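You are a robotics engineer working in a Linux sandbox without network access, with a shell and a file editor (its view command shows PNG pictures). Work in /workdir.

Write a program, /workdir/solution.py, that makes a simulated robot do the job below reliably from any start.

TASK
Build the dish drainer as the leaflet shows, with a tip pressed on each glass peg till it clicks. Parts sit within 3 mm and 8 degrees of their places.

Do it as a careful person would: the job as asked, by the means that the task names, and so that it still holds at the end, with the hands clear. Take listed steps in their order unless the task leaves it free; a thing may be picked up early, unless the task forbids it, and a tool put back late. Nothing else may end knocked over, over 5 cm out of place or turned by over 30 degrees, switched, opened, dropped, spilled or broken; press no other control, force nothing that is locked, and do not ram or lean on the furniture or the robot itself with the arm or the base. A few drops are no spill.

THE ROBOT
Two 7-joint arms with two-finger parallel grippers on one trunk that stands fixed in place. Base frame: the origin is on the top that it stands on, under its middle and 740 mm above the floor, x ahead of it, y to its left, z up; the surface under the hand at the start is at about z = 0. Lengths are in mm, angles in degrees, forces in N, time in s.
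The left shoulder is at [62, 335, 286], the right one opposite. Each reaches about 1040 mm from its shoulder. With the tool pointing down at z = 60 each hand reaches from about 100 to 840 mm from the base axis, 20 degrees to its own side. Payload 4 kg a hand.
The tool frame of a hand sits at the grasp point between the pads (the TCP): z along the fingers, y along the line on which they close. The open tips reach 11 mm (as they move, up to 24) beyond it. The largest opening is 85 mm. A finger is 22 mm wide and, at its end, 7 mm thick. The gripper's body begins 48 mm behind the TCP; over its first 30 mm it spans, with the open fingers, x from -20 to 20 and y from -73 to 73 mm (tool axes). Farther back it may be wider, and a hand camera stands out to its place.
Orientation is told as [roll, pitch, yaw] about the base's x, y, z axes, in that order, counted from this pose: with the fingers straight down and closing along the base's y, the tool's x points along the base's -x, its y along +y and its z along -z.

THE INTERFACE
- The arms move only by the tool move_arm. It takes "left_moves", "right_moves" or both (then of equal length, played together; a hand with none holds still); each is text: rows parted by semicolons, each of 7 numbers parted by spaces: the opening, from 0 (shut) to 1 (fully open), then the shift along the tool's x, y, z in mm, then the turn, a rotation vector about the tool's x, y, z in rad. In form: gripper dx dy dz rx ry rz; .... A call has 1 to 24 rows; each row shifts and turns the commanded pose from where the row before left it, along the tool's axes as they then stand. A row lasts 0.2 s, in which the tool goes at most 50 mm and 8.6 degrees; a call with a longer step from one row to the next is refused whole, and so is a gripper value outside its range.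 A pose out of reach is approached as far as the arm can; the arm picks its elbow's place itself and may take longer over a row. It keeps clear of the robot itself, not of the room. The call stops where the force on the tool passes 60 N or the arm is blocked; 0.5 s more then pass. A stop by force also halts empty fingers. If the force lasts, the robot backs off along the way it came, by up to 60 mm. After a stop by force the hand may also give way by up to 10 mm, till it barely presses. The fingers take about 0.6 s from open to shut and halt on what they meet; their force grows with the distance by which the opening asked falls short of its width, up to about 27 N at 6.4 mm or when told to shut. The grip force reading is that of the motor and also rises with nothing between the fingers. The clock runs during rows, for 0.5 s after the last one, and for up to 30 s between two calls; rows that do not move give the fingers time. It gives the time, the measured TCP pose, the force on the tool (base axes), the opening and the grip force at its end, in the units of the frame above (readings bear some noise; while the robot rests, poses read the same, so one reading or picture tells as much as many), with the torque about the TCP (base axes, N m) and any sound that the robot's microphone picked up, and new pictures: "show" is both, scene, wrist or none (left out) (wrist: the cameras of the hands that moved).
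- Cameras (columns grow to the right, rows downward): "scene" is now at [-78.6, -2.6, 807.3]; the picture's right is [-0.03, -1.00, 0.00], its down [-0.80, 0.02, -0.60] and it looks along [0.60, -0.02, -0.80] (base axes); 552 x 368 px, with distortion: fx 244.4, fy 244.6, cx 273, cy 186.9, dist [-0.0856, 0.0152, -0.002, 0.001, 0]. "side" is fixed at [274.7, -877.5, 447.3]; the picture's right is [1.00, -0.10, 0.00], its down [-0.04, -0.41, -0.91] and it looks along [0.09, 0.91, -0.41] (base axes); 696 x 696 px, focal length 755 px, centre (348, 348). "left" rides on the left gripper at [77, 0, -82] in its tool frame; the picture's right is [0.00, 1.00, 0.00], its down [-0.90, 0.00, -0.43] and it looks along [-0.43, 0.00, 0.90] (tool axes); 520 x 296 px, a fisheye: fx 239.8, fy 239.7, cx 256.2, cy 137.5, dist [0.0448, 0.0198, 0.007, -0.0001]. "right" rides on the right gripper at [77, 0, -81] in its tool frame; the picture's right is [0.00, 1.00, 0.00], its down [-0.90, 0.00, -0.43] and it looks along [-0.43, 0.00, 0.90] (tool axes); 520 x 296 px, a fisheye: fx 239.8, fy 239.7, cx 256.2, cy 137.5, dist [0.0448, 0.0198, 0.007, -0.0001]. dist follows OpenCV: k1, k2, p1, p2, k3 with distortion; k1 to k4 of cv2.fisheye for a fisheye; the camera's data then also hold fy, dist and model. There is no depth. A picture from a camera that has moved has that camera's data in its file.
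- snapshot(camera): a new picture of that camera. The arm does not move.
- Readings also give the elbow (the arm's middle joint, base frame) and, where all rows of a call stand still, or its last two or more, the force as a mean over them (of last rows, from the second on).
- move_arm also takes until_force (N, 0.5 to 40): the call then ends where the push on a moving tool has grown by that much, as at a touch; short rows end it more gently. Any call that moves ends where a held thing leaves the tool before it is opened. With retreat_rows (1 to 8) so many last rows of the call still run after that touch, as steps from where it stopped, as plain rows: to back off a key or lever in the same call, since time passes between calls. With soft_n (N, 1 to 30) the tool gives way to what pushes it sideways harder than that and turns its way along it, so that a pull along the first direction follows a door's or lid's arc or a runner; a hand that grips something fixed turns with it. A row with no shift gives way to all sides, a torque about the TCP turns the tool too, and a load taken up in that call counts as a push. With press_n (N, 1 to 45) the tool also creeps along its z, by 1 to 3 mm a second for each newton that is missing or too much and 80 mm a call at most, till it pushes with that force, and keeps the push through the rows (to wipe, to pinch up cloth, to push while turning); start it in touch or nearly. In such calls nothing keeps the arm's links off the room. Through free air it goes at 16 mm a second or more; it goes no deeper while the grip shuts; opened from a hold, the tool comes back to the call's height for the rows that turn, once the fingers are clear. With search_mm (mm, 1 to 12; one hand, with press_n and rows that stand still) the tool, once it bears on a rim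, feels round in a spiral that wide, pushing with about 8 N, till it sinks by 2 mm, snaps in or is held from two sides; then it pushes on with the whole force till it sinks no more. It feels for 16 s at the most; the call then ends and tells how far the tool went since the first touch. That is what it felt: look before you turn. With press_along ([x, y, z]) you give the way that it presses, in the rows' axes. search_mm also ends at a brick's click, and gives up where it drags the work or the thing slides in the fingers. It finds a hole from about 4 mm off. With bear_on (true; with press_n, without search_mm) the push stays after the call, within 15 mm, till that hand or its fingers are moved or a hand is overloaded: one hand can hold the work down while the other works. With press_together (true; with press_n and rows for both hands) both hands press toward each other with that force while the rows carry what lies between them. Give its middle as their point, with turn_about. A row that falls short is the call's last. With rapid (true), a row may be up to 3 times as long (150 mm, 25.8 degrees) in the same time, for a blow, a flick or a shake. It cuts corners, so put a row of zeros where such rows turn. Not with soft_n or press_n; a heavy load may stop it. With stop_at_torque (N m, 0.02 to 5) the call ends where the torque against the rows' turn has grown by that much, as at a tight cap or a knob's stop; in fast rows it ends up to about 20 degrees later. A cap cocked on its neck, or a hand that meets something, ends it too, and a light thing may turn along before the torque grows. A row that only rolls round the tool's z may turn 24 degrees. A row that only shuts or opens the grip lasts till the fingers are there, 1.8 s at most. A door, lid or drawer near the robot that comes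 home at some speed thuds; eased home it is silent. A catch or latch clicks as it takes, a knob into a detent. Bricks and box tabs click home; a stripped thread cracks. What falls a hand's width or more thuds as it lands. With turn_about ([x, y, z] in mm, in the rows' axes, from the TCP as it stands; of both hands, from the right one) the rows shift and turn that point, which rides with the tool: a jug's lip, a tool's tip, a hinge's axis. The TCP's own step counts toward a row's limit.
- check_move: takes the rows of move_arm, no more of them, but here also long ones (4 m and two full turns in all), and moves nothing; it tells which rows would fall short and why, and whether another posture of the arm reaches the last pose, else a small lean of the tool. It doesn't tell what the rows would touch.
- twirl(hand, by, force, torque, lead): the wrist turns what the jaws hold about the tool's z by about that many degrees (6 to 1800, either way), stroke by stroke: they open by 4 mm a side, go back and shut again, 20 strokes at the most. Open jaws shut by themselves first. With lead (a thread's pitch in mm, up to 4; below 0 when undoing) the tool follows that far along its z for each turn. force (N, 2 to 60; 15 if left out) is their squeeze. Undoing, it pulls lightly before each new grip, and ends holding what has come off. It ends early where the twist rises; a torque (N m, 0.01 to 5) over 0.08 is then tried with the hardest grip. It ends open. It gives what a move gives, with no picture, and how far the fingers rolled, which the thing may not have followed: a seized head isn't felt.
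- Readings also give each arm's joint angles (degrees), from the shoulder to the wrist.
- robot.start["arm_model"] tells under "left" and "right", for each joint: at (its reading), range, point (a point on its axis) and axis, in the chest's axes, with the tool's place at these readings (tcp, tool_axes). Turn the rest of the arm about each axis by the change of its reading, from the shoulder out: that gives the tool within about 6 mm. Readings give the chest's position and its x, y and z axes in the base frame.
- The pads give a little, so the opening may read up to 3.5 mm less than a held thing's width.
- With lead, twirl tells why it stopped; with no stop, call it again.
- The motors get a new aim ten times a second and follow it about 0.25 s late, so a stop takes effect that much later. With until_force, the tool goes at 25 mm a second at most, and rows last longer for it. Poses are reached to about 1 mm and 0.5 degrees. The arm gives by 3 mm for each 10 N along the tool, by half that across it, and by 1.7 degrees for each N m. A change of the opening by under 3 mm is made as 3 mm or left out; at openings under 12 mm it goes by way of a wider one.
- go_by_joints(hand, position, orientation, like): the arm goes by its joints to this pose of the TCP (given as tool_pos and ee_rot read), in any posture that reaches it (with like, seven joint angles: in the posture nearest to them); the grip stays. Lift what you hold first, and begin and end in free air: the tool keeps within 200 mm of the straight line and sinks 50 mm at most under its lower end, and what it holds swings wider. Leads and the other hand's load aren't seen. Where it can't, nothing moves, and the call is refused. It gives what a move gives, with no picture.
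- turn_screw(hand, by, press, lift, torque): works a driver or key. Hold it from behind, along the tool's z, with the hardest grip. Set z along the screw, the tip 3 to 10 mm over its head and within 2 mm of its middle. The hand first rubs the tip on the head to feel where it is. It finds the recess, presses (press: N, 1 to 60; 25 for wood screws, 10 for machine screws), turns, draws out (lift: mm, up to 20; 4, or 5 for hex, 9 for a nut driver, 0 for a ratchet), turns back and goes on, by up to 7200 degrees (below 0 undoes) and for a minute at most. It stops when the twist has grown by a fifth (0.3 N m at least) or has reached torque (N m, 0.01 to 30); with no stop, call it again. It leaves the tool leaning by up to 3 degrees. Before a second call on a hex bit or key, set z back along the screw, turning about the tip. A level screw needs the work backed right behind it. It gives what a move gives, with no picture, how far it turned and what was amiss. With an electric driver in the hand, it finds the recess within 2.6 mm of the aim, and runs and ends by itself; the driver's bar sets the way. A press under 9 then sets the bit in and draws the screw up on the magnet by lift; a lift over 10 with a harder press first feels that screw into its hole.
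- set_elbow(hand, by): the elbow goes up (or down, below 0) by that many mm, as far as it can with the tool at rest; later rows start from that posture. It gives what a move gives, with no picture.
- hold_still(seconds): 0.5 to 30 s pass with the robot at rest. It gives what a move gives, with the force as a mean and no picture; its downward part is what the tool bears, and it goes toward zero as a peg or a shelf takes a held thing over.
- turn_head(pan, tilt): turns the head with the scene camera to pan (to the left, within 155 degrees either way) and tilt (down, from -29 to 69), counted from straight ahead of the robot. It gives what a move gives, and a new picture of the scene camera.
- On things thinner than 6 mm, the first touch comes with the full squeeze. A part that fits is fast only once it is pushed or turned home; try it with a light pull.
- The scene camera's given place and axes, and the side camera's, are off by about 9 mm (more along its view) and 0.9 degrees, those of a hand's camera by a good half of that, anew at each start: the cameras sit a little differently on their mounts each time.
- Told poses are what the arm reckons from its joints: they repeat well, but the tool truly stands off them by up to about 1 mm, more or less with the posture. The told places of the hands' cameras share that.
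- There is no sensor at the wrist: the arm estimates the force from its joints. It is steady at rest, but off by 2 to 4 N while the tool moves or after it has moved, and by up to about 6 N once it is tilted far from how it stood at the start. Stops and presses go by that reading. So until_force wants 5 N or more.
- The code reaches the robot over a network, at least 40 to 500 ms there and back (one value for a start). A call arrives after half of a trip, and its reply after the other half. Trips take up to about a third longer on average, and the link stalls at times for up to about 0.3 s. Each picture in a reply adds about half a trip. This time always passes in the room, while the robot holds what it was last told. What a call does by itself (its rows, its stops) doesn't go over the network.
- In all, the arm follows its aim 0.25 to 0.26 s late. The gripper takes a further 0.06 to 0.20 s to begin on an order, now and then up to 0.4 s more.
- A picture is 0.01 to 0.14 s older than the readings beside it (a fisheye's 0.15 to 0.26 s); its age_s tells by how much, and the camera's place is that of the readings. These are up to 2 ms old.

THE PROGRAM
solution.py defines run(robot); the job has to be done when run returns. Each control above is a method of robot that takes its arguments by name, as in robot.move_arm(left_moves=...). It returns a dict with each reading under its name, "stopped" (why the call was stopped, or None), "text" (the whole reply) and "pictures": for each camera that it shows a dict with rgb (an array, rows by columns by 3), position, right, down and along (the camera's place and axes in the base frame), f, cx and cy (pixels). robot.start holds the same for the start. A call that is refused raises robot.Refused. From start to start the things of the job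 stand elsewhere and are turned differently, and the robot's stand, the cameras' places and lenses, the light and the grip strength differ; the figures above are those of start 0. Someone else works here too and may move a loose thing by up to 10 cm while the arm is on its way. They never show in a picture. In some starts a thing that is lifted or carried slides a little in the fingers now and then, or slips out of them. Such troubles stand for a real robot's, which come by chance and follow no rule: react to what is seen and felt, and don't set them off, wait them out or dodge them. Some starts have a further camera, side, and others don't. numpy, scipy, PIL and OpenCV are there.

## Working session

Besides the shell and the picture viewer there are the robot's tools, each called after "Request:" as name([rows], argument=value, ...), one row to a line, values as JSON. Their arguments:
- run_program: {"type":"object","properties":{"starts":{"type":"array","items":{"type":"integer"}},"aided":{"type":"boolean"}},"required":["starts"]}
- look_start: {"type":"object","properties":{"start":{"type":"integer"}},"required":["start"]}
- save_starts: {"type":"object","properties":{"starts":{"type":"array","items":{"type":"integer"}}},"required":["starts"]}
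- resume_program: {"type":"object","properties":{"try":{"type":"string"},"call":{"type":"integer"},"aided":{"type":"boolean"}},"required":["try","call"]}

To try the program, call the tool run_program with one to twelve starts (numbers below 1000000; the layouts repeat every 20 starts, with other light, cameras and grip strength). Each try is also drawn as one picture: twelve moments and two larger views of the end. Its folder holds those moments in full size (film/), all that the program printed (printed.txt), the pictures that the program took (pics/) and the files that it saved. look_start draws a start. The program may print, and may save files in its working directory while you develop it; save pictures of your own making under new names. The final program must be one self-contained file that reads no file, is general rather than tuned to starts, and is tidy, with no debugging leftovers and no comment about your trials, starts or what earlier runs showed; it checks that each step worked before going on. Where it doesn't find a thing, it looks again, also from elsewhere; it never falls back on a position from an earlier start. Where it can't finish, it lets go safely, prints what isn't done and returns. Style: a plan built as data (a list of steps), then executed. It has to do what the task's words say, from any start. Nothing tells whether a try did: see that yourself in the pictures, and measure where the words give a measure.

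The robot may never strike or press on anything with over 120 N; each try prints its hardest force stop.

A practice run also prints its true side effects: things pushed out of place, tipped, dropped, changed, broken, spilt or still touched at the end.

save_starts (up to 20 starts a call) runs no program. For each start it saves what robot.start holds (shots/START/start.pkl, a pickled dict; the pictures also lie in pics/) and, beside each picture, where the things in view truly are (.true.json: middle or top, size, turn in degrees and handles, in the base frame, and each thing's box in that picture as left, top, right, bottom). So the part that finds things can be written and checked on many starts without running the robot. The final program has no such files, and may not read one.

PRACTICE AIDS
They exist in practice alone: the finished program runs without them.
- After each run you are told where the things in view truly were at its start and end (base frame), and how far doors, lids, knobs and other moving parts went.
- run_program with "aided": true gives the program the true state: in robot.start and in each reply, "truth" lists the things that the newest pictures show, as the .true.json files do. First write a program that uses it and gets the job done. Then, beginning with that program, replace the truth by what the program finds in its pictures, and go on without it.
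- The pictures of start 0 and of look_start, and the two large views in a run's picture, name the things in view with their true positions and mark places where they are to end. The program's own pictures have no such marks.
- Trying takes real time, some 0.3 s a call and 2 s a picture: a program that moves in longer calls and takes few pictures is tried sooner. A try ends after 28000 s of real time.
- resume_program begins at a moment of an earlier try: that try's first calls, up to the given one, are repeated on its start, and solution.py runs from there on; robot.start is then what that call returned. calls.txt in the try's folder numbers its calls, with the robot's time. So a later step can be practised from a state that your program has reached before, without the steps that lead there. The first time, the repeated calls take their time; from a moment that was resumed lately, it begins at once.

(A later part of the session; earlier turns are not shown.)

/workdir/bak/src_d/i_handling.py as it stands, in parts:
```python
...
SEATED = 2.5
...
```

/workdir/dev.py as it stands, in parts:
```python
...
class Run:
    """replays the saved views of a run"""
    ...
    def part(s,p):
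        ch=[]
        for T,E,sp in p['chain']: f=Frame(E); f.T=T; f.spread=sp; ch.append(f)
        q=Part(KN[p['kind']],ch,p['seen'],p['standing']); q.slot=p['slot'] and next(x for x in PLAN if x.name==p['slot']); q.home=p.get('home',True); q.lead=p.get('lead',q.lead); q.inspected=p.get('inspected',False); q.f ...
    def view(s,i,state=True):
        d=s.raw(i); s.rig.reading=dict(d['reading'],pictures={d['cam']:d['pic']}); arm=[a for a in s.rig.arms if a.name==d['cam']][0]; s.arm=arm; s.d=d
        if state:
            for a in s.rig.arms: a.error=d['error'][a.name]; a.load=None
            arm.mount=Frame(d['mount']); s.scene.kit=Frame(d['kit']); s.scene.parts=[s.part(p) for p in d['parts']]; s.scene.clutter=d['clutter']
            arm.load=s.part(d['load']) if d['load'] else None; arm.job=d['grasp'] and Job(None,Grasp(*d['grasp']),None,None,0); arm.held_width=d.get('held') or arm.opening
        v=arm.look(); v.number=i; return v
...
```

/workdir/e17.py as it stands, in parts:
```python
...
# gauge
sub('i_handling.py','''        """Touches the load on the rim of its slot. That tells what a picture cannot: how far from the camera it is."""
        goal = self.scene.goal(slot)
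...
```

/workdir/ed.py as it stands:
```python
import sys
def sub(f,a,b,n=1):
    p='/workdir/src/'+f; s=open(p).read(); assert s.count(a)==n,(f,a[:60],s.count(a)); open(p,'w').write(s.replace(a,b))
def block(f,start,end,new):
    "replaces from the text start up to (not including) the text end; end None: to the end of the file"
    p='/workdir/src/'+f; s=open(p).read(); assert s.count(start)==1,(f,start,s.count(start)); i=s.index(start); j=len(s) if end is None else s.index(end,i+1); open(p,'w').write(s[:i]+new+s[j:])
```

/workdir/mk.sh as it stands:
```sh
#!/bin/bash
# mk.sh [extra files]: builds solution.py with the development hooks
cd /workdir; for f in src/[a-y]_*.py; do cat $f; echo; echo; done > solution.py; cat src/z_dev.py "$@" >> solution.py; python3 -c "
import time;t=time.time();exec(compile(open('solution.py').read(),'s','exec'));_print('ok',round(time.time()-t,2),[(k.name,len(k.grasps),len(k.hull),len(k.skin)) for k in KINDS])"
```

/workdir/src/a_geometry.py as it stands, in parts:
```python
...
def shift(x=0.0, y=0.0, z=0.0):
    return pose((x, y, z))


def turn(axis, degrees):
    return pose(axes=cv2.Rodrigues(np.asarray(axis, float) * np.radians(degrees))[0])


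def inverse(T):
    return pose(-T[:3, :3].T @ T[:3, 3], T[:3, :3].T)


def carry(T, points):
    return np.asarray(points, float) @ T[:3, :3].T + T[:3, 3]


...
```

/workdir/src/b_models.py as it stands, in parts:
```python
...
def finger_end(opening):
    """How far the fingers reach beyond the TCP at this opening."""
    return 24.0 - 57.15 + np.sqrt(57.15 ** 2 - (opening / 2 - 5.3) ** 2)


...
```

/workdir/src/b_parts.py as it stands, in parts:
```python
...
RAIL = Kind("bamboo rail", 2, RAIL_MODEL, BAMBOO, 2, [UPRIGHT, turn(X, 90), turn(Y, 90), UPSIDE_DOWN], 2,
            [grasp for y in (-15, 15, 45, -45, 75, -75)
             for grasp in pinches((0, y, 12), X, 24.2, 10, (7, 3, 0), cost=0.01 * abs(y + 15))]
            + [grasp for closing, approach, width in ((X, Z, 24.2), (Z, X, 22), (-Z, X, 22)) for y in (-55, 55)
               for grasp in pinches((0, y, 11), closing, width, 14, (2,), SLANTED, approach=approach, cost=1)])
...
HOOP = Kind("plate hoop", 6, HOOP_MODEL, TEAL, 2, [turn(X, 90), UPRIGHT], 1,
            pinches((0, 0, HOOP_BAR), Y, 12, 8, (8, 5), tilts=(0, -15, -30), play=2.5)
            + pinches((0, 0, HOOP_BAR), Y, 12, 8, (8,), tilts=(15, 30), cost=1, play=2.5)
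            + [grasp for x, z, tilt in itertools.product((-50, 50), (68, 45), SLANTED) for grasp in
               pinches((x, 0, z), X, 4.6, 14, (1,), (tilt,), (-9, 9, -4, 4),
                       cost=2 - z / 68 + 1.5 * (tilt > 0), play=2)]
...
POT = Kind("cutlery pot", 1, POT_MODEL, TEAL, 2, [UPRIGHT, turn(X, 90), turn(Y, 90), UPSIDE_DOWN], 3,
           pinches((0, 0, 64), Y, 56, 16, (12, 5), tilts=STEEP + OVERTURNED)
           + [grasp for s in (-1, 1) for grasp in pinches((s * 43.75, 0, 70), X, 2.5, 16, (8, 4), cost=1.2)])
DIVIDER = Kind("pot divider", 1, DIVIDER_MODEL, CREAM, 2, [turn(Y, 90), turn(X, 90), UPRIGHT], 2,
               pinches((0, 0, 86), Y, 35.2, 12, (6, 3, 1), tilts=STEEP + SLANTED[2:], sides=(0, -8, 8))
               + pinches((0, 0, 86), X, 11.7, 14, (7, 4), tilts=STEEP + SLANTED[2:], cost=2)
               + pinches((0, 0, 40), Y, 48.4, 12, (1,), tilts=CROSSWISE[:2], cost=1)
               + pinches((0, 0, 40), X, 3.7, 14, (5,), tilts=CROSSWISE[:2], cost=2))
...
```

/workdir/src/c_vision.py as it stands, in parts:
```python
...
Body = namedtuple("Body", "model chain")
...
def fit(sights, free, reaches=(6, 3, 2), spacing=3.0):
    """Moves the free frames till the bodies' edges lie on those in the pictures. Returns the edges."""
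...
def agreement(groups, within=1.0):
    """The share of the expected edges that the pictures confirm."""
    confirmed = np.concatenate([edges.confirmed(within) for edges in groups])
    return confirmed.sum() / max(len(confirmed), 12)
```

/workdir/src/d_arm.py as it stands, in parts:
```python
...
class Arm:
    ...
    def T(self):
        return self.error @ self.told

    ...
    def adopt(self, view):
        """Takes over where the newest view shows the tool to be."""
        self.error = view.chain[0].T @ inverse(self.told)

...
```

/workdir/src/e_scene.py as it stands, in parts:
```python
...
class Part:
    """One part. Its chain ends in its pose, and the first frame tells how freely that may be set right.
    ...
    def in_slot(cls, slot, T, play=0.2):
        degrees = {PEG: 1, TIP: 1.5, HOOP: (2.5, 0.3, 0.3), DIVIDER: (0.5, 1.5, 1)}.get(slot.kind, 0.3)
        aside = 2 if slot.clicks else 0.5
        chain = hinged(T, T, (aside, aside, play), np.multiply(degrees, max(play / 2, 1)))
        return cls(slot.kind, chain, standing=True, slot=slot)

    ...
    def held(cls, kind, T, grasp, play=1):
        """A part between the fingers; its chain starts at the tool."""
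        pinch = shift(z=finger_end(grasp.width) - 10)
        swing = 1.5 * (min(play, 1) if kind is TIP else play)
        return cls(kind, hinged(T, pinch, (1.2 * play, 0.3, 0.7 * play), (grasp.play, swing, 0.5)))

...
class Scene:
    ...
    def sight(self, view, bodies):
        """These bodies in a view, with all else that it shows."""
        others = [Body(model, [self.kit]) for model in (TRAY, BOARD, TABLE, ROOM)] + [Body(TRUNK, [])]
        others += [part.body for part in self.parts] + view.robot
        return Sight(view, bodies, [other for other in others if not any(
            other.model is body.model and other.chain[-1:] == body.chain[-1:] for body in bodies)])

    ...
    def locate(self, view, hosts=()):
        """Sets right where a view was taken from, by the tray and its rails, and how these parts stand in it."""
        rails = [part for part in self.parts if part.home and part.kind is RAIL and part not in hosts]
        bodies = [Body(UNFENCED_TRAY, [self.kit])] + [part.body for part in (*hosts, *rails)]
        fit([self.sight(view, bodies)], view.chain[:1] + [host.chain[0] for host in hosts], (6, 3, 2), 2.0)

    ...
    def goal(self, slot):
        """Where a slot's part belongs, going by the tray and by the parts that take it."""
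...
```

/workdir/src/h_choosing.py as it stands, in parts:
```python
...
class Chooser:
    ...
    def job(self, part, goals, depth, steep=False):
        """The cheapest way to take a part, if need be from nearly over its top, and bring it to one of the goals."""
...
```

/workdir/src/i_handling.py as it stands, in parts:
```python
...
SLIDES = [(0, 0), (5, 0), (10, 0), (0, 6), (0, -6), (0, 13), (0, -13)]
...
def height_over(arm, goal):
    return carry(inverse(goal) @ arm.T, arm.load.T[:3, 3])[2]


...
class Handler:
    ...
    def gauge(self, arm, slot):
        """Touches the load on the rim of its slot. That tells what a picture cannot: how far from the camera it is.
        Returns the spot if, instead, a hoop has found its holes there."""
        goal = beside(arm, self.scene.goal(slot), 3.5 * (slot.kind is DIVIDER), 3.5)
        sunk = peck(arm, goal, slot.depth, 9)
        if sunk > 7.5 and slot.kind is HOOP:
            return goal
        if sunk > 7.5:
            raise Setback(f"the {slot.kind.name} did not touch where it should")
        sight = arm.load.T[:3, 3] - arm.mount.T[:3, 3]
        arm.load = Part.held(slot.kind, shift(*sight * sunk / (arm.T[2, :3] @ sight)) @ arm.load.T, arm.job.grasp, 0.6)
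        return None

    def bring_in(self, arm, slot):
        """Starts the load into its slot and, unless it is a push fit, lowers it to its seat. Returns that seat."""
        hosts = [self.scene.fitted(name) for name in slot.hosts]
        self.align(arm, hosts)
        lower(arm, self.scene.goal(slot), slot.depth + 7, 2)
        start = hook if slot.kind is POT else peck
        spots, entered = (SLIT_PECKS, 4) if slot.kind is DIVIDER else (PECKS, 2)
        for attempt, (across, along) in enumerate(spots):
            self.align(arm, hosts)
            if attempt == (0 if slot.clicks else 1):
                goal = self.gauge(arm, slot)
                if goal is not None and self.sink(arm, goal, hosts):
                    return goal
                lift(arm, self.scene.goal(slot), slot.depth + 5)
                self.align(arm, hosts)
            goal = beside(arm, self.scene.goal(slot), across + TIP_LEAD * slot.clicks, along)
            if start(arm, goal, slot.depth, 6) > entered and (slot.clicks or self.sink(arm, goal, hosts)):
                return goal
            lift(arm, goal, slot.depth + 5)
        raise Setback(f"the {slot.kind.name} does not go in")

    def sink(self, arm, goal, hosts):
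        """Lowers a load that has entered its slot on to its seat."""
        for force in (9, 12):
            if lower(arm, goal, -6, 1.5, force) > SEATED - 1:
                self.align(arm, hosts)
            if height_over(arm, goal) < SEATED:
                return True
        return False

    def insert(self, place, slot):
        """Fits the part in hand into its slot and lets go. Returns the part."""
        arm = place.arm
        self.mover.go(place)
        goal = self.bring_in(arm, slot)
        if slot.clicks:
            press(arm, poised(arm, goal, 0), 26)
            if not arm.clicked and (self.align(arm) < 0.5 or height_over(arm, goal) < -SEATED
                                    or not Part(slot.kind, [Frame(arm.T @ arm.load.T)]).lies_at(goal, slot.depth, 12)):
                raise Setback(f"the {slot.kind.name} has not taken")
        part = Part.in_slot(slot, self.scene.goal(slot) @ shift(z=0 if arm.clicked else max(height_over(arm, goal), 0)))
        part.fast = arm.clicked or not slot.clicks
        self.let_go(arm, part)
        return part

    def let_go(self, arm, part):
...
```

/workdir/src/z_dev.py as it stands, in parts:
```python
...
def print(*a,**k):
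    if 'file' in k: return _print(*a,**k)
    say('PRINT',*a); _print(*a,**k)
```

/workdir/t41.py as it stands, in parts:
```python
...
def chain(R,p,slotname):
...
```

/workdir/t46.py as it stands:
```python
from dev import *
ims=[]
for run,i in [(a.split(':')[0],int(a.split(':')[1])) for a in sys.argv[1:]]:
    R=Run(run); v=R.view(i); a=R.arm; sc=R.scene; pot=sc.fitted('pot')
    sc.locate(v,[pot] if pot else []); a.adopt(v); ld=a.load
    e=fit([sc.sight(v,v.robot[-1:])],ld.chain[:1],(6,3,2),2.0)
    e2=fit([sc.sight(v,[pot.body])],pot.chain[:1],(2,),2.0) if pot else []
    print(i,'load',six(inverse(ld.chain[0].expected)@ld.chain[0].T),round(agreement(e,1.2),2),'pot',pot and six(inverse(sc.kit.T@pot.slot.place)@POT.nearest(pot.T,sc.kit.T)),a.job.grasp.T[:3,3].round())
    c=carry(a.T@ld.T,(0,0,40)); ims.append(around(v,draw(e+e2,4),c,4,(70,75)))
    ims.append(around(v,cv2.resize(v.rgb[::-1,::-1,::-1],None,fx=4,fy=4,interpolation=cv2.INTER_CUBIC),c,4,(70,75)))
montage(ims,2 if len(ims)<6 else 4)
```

```bash
cd /workdir; awk '/===== divider/{n++} n==2' runs/020_start28/log.txt | grep -v "mv [1-3] {}" | sed 's/^\[[^]]*\]//' | cut -c1-150 | head -44; echo; awk '/===== pot/{n++} n==1' runs/020_start47/log.txt | grep -v "mv " | sed 's/^\[[^]]*\]//' | cut -c1-190 | head -24
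```

```text
 ===== divider
 job 0.1s divider[358.7, -384.7, 58.7] tilt0 yaw-0 d0 L1.00 right g0 cost0.41 pick tilt0 cam-0 place tilt1 cam-0
   view 23 (0.1s)
   taken w 35.8 load [-0.5  0.   0.5  0.   0.2  0. ]
   align 24 load [-1.3 -0.   0.9 -0.   1.9  0. ] tool [-0.4 -0.4  0.2] ok 0.67 TRUE[-1.4 -0.1  5.8]
     mv 4 {'until_force': 7} foot [ 0.2 -0.2 80.7 -0.3  0.1 -0.1] F [0.5 0.7 0.5] w 35.8
   align 25 load [ 0.  -0.3 -0.1 -0.3 -0.  -0.1] tool [ 0.1 -0.3 -0.4] ok 0.61 TRUE[-0.4  0.2  6.6]
     mv 4 {'until_force': 7} foot [ 0.3 -0.4 78.  -0.2  0.2 -0.2] F [-0.9  0.2  4.3] w 35.8
     mv 11 {'until_force': 7} foot [ 0.4 -0.2 78.1 -0.2  0.1 -0.2] F [0.5 0.  0.8] w 35.8 stopped in row 6 (right hand): F
   align 26 load [-2.6  0.4 -1.4  0.2  1.6  0.1] tool [-0.2 -0.1  0. ] ok 0.70 TRUE[-0.5  0.9  7.9]
     mv 6 {'until_force': 7} foot [ 3.   1.9 79.3 -0.1 -0.1 -0. ] F [-0.1 -0.7  3.7] w 35.8 stopped in row 6 (right hand): F
   gauge [-2.3  0.1  5.8]
   align 27 load [ 0.5  0.4 -0.4  0.6 -0.1 -0.1] tool [-0.1  0.1 -0.8] ok 0.70 TRUE[2.4 0.5 2.5]
     mv 2 {'until_force': 7} foot [-0.   1.  77.3  0.3 -0.1  0.1] F [0.2 0.5 1.2] w 35.8
     mv 10 {'until_force': 7} foot [ 0.2  0.4 73.9  0.3 -0.1  0.2] F [1.2 0.7 3.3] w 35.8 stopped in row 8 (right hand): F
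   align 28 load [ 0.2 -0.1  0.1 -0.3 -0.1 -0.1] tool [ 0.2  0.2 -0.1] ok 0.69 TRUE[1.6 0.2 2.5]
     mv 2 {'until_force': 7} foot [ 1.2  0.1 76.5 -0.2 -0.2  0.1] F [1.2 0.5 1.3] w 35.8
     mv 9 {'until_force': 7} foot [ 0.6 -0.3 68.  -0.2 -0.2  0.1] F [1.6 1.1 1.8] w 35.8
     mv 24 {'until_force': 9} foot [ 0.9  0.1 31.8 -0.1 -0.3  0.1] F [0.5 0.5 2.6] w 35.8
     mv 24 {'until_force': 9} foot [-0.2 -0.2  4.1 -0.1 -0.2  0.1] F [-1.2  0.4  3. ] w 35.8 stopped in row 22 (right hand): F
   align 29 load [-1.2 -0.2  0.3 -0.3  0.5  0.3] tool [0.  0.6 0.7] ok 0.46 TRUE[ 3.2 -0.6  1.4]
     mv 7 {'until_force': 12} foot [-0.8 -0.2  1.9 -0.3 -2.3 -0.1] F [-1.1  1.3  2.5] w 35.8 stopped in row 5 (right hand): F
   align 30 load [ 1.1  0.2  0.2 -0.  -0.6 -0.3] tool [-0.5  0.4  0.2] ok 0.49 TRUE[ 3.1 -0.9  1. ]
     mv 20 {} foot [-3.2 -0.3 77.1 -0.2 -2.1  0.3] F [ 0.4  1.3 -1.2] w 35.8
   align 31 load [-0.3 -0.  -0.4  0.5  0.4  0.1] tool [ 0.1 -0.6 -0. ] ok 0.65 TRUE[ 2.9 -0.2  0.8]
     mv 3 {'until_force': 7} foot [ 0.1 -0.  77.1  0.3 -0.  -0.2] F [1.1 1.3 0.5] w 35.8
     mv 10 {'until_force': 7} foot [-0.1 -0.4 73.1  0.2 -0.  -0.2] F [0.7 1.  2.1] w 35.8 stopped in row 9 (right hand): F
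   align 32 load [ 0.6  0.2  0.  -0.1 -0.3 -0.2] tool [-0.1 -0.2 -0. ] ok 0.61 TRUE[2.7 0.  1.1]
     mv 2 {'until_force': 7} foot [ 1.1 -1.2 76.2 -0.3  0.  -0.1] F [0.5 1.  1. ] w 35.8
     mv 9 {'until_force': 7} foot [ 1.9 -0.5 73.3 -0.3  0.  -0.1] F [0.  0.8 1.4] w 35.8 stopped in row 8 (right hand): F
   align 33 load [-1.  -0.3 -0.2 -0.1  0.6  0.1] tool [ 0.2 -0.4  0.1] ok 0.62 TRUE[2.6 0.1 1.5]
     mv 3 {'until_force': 7} foot [-1.8  0.3 77.   0.4  0.1  0.2] F [ 0.9  1.8 -0.4] w 35.8
     mv 10 {'until_force': 7} foot [-1.7  0.4 73.6  0.3  0.1  0.2] F [0.5 1.3 1.8] w 35.8 stopped in row 8 (right hand): F
   align 34 load [ 1.6  0.1  0.6  0.2 -0.9  0.1] tool [-0.1  0.1 -0.2] ok 0.62 TRUE[2.1 0.2 1.4]
     mv 2 {'until_force': 7} foot [ 0.6 -0.4 76.8 -0.  -0.  -0.1] F [ 0.   0.7 -0.2] w 35.8
     mv 10 {'until_force': 7} foot [ 0.4  0.  73.3 -0.  -0.  -0.1] F [0.4 1.1 2.1] w 35.8 stopped in row 8 (right hand): F
   align 35 load [-1.2  0.1 -0.5 -0.2  0.7 -0.1] tool [ 0.  -0.1  0.4] ok 0.62 TRUE[ 2.6 -0.4  2.2]
     mv 3 {'until_force': 7} foot [-0.5 -0.7 76.8 -0.1  0.   0. ] F [-0.1  1.6  1.2] w 35.8
     mv 10 {'until_force': 7} foot [-0.6 -0.7 73.8 -0.1  0.   0. ] F [0.5 1.1 2.8] w 35.8 stopped in row 8 (right hand): F
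   align 36 load [ 0.6 -0.1  0.2  0.1 -0.4 -0.1] tool [-0.  -0.1 -0.2] ok 0.65 TRUE[2.6 0.7 1.5]
     mv 3 {'until_force': 7} foot [ 2.   0.1 76.1  0.   0.4  0. ] F [-0.3  1.4  0.5] w 35.8
     mv 9 {'until_force': 7} foot [ 1.6  0.4 67.8  0.   0.4  0. ] F [-0.1  1.6  2.4] w 35.8
     mv 24 {'until_force': 9} foot [ 1.3 -0.3 31.6  0.   0.4  0. ] F [1.  0.9 3.2] w 35.8
     mv 24 {'until_force': 9} foot [0.9 0.1 4.8 0.1 0.4 0. ] F [0.7 1.  3.9] w 35.8 stopped in row 21 (right hand): F

 ===== pot
 job 0.0s pot[238.4, -377.6, 46.5] tilt172 yaw55 d251 L0.31 None
 job 0.0s pot[238.4, -377.6, 46.5] tilt172 yaw55 d251 L0.31 None
 job 0.0s pot[238.4, -377.6, 46.5] tilt172 yaw55 d251 L0.31 None
 job 0.0s pot[238.4, -377.6, 46.5] tilt172 yaw55 d251 L0.31 None
 PRINT pot: no hand gets at a cutlery pot
   view 11 (7.5s) -pot[239.5, -377.3, 46.3] tilt171 yaw55 d197 L0.00; +pot[239.3, -377.3, 46.1] tilt9 yaw55 d197 L2.20;
 job 1.1s pot[239.3, -377.3, 46.1] tilt9 yaw55 d197 L2.20 left g6 cost1.71 pick tilt23 cam-123 place tilt30 cam180
   view 12 (9.6s) -pot[239.9, -377.2, 46.2] tilt9 yaw55 d187 L2.20; +pot[239.8, -377.0, 46.2] tilt10 yaw55 d186 L2.87; +tip[111.7, -258.0, 10.3] tilt0 yaw0 d293 L0.15;
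   taken w 55.9 load [-0.3  0.  -0.2  0.  -0.   0. ]
   align 13 load [-2.7  0.   5.3 -0.1  1.5 -0.2] tool [ 0.9  0.6 -0.4] ok 0.86 TRUE[-0.1 -0.3  0. ]
   align 14 load [-0.  -0.   0.   0.1 -0.2  0.1] tool [ 0.3 -0.1  0.1] ok 0.86 TRUE[ 0.8 -0.3 -0.1]
   misfit pot [15] [0.3 0.5] 0.99
 ===== divider
 job 0.1s divider[308.0, -284.7, 58.2] tilt0 yaw-0 d0 L1.00 left g0 cost0.72 pick tilt0 cam180 place tilt0 cam180
   view 16 (0.9s)
   taken w 35.9 load [-0.4  0.   0.   0.   0.3  0. ]
   align 17 load [ 0.1  0.2  0.4  0.5 -0.1  0.2] tool [-1.9  1.1  0.4] ok 0.67 TRUE[ 1.1 -1.4 -1.4]
   align 18 load [ 0.3  0.3 -0.5  0.2 -0.1  0.3] tool [-0.4 -0.1 -0.4] ok 0.74 TRUE[ 1.  -1.7 -1.1]
   align 19 load [ 0.2  0.2 -0.3  0.1 -0.1  0.1] tool [-0.2 -0.  -0.3] ok 0.77 TRUE[ 1.3 -1.3 -0.8]
   gauge [ 0.1  0.  -0.3]
   align 20 load [-0.   0.2  0.1  0.2 -0.   0.1] tool [-0.2  0.2  0.2] ok 0.71 TRUE[ 0.9 -1.2 -0.2]
   misfit divider [21] [-0.5  0.3] 0.94
 RESULT pot   [3.0, 0.3, 6.1] True
```

```bash
cd /workdir; export OMP_NUM_THREADS=1 OPENBLAS_NUM_THREADS=1; python3 t46.py 020_start28:25 020_start28:28 020_start54:17 020_start105:16
```

```text
25 load [-0.81 -0.28  0.77 -0.29  1.9  -0.13] 0.61 pot [ 0.2  -0.41 -0.26 -0.08 -0.09 -0.05] [  0.   0. 103.]
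28 load [ 0.66  0.22 -0.35  0.31 -0.23 -0.17] 0.69 pot [ 0.67  0.64 -0.1  -0.1  -0.33  0.11] [  0.   0. 103.]
17 load [-0.46 -0.75  1.29 -0.44  0.32 -0.02] 0.63 pot [ 0.6  -0.07 -0.14 -0.07  0.75  0.25] [  0.   0. 103.]
16 load [-0.49  0.21  0.09  0.87 -1.02  0.23] 0.71 pot [ 0.71  0.5  -0.08  0.3  -0.93  0.03] [  0.   0. 103.]
```

View /workdir/v/m.png

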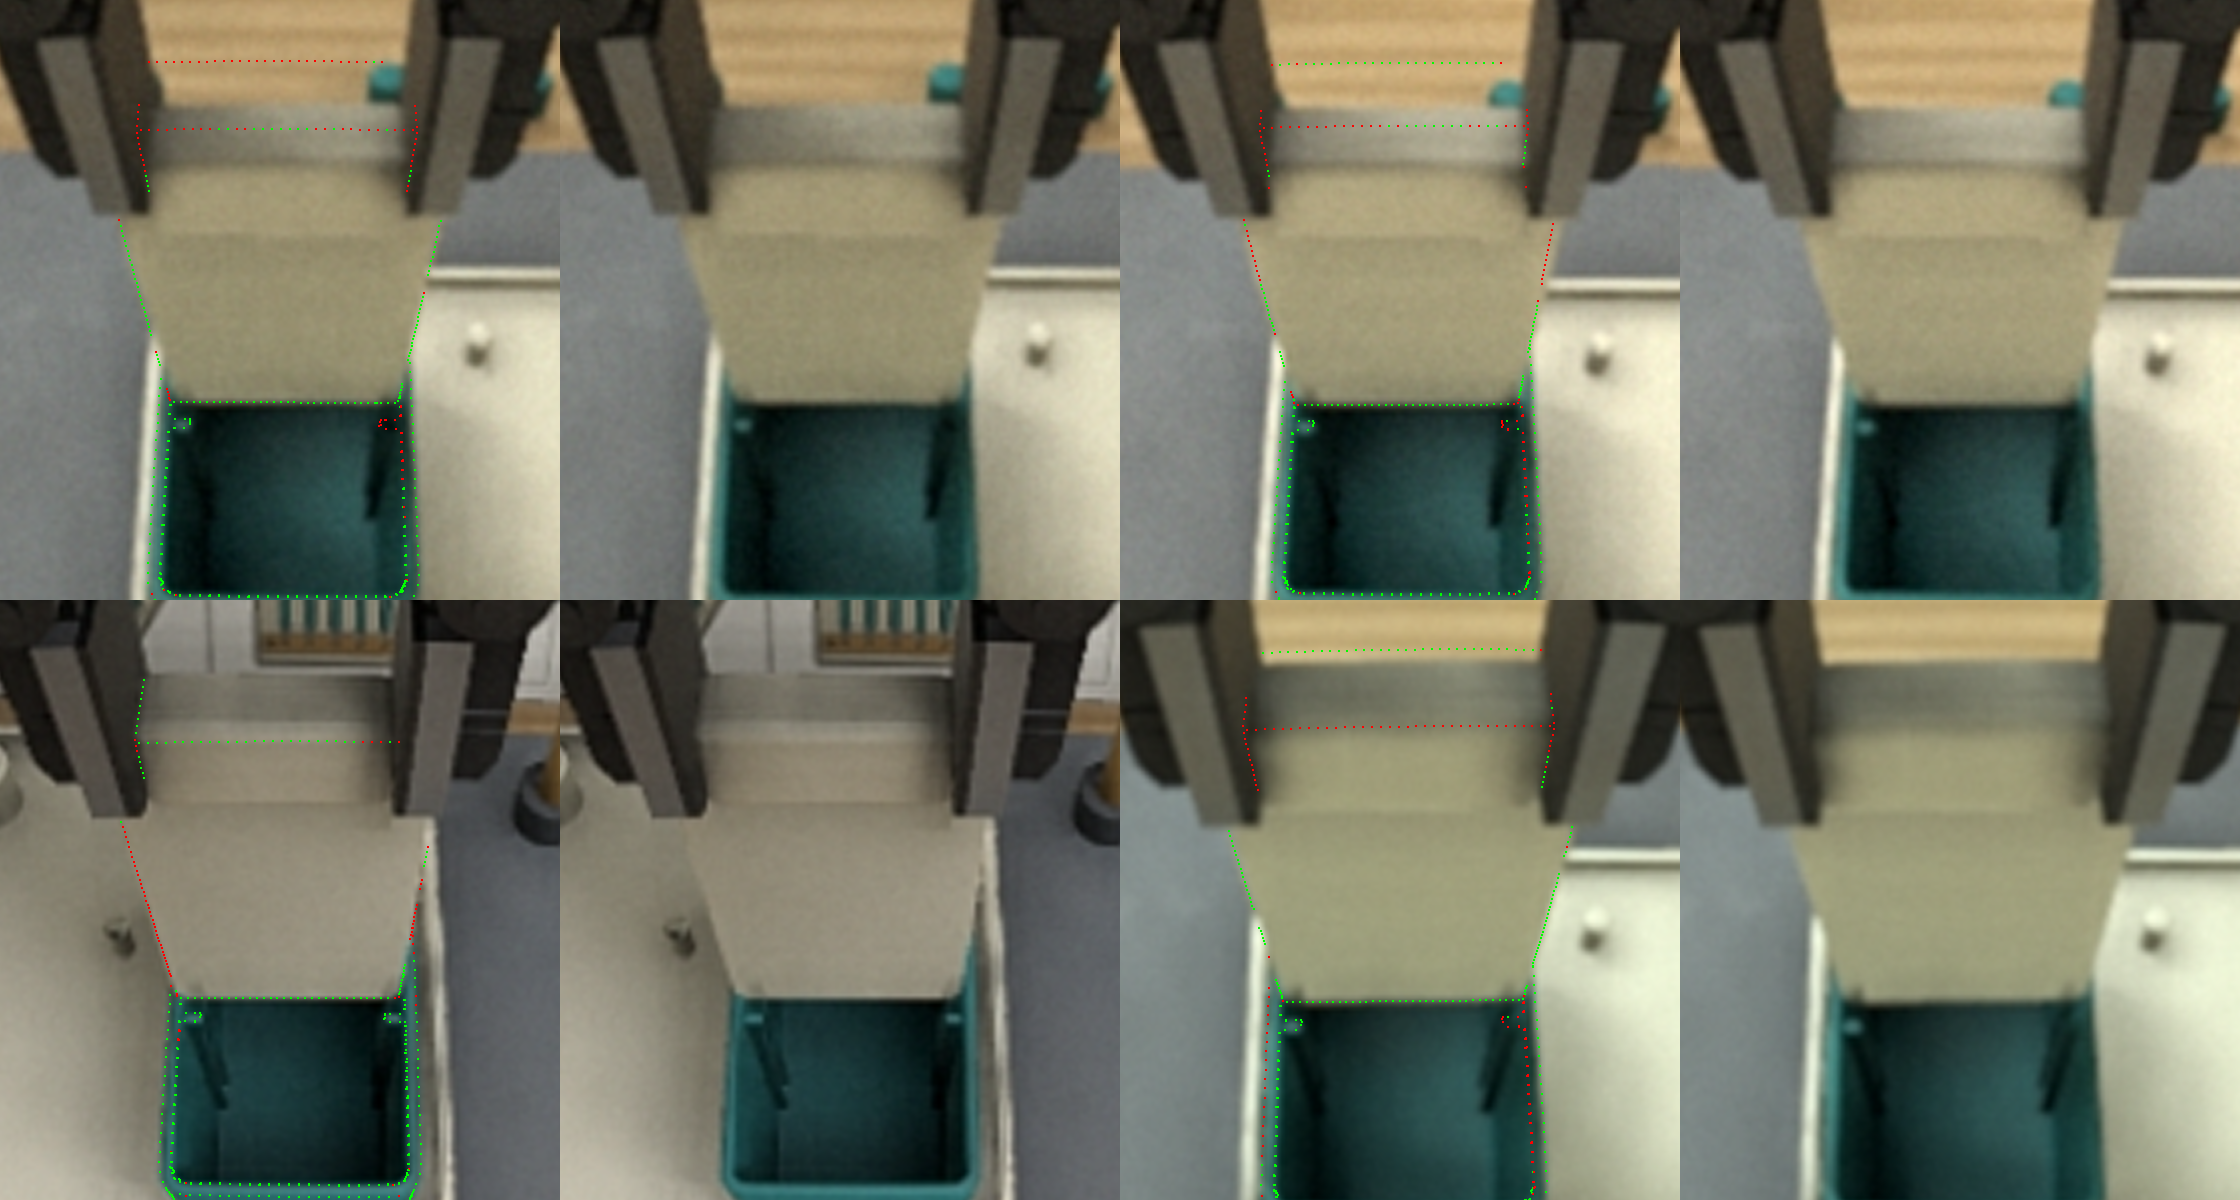

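```bash
cd /workdir; export OMP_NUM_THREADS=1 OPENBLAS_NUM_THREADS=1; ls runs | cut -c1-3 | uniq -c | tr '\n' ' '; cat > t49.py <<'E'
from dev import *
out=[]
for run in sys.argv[2:]:
  for d in sorted(glob.glob(f'runs/{run}*')):
    R=Run(d); prev=False
    for i in range(R.n):
        raw=R.raw(i); has=bool(raw['load']); first=has and not prev; prev=has
        if not first or raw['load']['kind']=='peg tip': continue
        v=R.view(i); arm=R.arm; sc=R.scene; load=arm.load
        hosts=[p for p in sc.parts if p.slot and p.kind is {HOOP:RAIL,DIVIDER:POT}.get(load.kind)]
        sc.locate(v,hosts); arm.adopt(v)
        def try_out(part,reaches):
            v.robot[-1]=Body(part.kind.model,v.chain[:1]+part.chain)
            return agreement(fit([sc.sight(v,v.robot[-1:])],part.chain[:1],reaches,2.0),1.2),part
        before=load.T; best=try_out(load,(6,3,2))
        pinch,down=shift(z=finger_end(arm.opening)-10),arm.T[2,:3]*(-1,0,-1)
        slid=[shift(*mm*down)@pinch@turn(Y,110*swing/load.kind.size)@inverse(pinch)@before for mm,swing in SLIDES]
        alls=[try_out(Part.held(load.kind,T,arm.job.grasp,4),(8,5,3,2)) for T in slid]
        other=max(alls,key=lambda t:t[0])
        def err(p):
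            m=carry(arm.T@p.T,p.kind.middle); tr=[np.array(t['centre'])-m for t in raw['reading'].get('truth') or [] if t['name']==p.kind.name]; tr=[x for x in tr if np.linalg.norm(x)<25]
            return (tr[0]@arm.T[:3,:3]).round(1) if tr else None
        mv=carry(other[1].T,(0,0,0))-carry(best[1].T,(0,0,0))
        out.append((d[5:],i,load.kind.name,best[0],other[0],err(best[1]),err(other[1]),mv.round(1)))
pickle.dump(out,open(sys.argv[1],'wb'))
E
python3 t49.py o1.pkl 020 019 & python3 t49.py o2.pkl 018_start10 018_start111 018_start112 018_start113; wait; cat > t50.py <<'E'
import pickle,sys,numpy as np
O=sum([pickle.load(open(f,'rb')) for f in sys.argv[1:]],[])
for k in sorted({o[2] for o in O}):
    b=np.array([o[3] for o in O if o[2]==k]); g=np.array([o[4]-o[3] for o in O if o[2]==k]); print(k,len(b),'best pct',np.percentile(b,[5,25,50,75]).round(2),'gain pct',np.percentile(g,[50,75,90,95]).round(2))
for o in O:
    if o[3]>=0.5 and (o[4]-o[3]>0.1 or o[5] is not None and np.linalg.norm(o[5])>4): print(*o[:3],round(o[3],2),round(o[4],2),*o[5:])
E
python3 t50.py o1.pkl o2.pkl
```

```text
      1 002       1 003       1 004       1 005       2 006       6 007       2 008       1 009       2 010       1 011      12 012       1 013       1 014      12 015       1 016       2 017      12 018       8 019      10 020 bamboo rail 14 best pct [0.94 0.96 0.96 0.97] gain pct [0.   0.   0.02 0.03]
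cutlery pot 25 best pct [0.75 0.77 0.78 0.8 ] gain pct [0.   0.   0.01 0.02]
glass peg 35 best pct [0.62 0.65 0.69 0.73] gain pct [0.05 0.07 0.1  0.1 ]
plate hoop 42 best pct [0.77 0.81 0.85 0.87] gain pct [0.02 0.02 0.04 0.11]
pot divider 112 best pct [0.61 0.69 0.76 0.81] gain pct [0.02 0.04 0.07 0.11]
020_start102 21 pot divider 0.62 0.77 [-3.1  1.1 -0.9] [-0.1  0.7 -6.1] [-1.9  0.5  5.2]
020_start102 39 pot divider 0.65 0.78 [-3.3  1.5 -2.6] [-2.4  1.3 -0.4] [-4.8  1.  -2.2]
020_start113 21 pot divider 0.64 0.8 [-0.3 -0.3 -1.7] [ -0.8  -0.3 -12.4] [-4.2 -0.1 10.7]
020_start23 34 pot divider 0.5 0.63 [ 1.9 -1.3 -1.1] [  2.9  -0.7 -14.5] [-5.5 -1.1 13.3]
020_start28 24 pot divider 0.67 0.7 [-1.4 -0.1  5.8] [-0.8 -0.  -1.1] [-2.7 -0.3  7. ]
020_start28 40 pot divider 0.66 0.64 [-1.2 -0.7  3.9] [ 2.3 -0.3 -2.6] [-2.4 -0.4  6.5]
020_start47 35 pot divider 0.59 0.67 [ 0.2 -0.8  7.2] [ 1.4 -0.6 -1.7] [-3.4 -0.3  9. ]
020_start54 22 pot divider 0.85 0.85 [ 3.4 -0.9 -2.4] [ 3.6 -0.9 -2.8] [-0.1  0.   0.4]
019_start116 73 pot divider 0.61 0.76 [-0.5  0.4  0.8] [ -0.3   0.5 -10.5] [-4.7 -0.  11.1]
018_start102 23 glass peg 0.69 0.79 None None [-1.6  0.1  3.8]
018_start102 31 glass peg 0.7 0.81 None None [ 2.1 -0.1 -5.2]
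018_start102 98 plate hoop 0.56 0.85 None None [ 1.7 -4.4 -1.3]
018_start106 30 glass peg 0.71 0.83 None None [-1.  -0.1  2.1]
018_start109 94 plate hoop 0.74 0.88 None None [-1.1 -0.2  0.4]
018_start112 96 plate hoop 0.77 0.88 None None [-3.7 -0.2  1.3]
018_start113 12 glass peg 0.67 0.78 None None [-1.9 -0.1  3.8]
```

```bash
cd /workdir; cat > e1.py <<'E'
from ed import *
sub('i_handling.py','''            if height_over(arm, goal) < SEATED:
                return True
''','''            if height_over(arm, goal) < max(SEATED, slot.depth / 8):
                return True
''')
sub('i_handling.py','''    def sink(self, arm, goal, hosts):
        """Lowers a load that has entered its slot on to its seat."""''','''    def sink(self, arm, slot, goal, hosts):
        """Lowers a load that has entered its slot on to its seat, or so near that it settles there by itself."""''')
sub('i_handling.py','self.sink(arm, goal, hosts)','self.sink(arm, slot, goal, hosts)',2)
sub('i_handling.py','''Returns the spot if, instead, a hoop has found its holes there."""''','''Returns the spot if, instead, a hoop has found its holes there, or a part its stand."""''')
sub('i_handling.py','if sunk > 7.5 and slot.kind is HOOP:','if sunk > 7.5 and (slot.kind is HOOP or slot.name == "stand"):')
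sub('i_handling.py','''        part = Part.in_slot(slot, self.scene.goal(slot) @ shift(z=0 if arm.clicked else max(height_over(arm, goal), 0)))
        part.fast = arm.clicked or not slot.clicks
''','''        fast = arm.clicked or not slot.clicks
        part = Part.in_slot(slot, self.scene.goal(slot) @ shift(z=0 if fast else max(height_over(arm, goal), 0)))
        part.fast = fast
''')
E
PYTHONPATH=. python3 e1.py; awk 'length>120' src/[a-y]*; ./mk.sh; cp -r src bak/src_j
```

```text
ok 1.31 [('glass peg', 25, 120, 8), ('peg tip', 78, 68, 10), ('bamboo rail', 135, 304, 88), ('plate hoop', 138, 360, 40), ('cutlery pot', 42, 1404, 70), ('pot divider', 103, 156, 23)]
```

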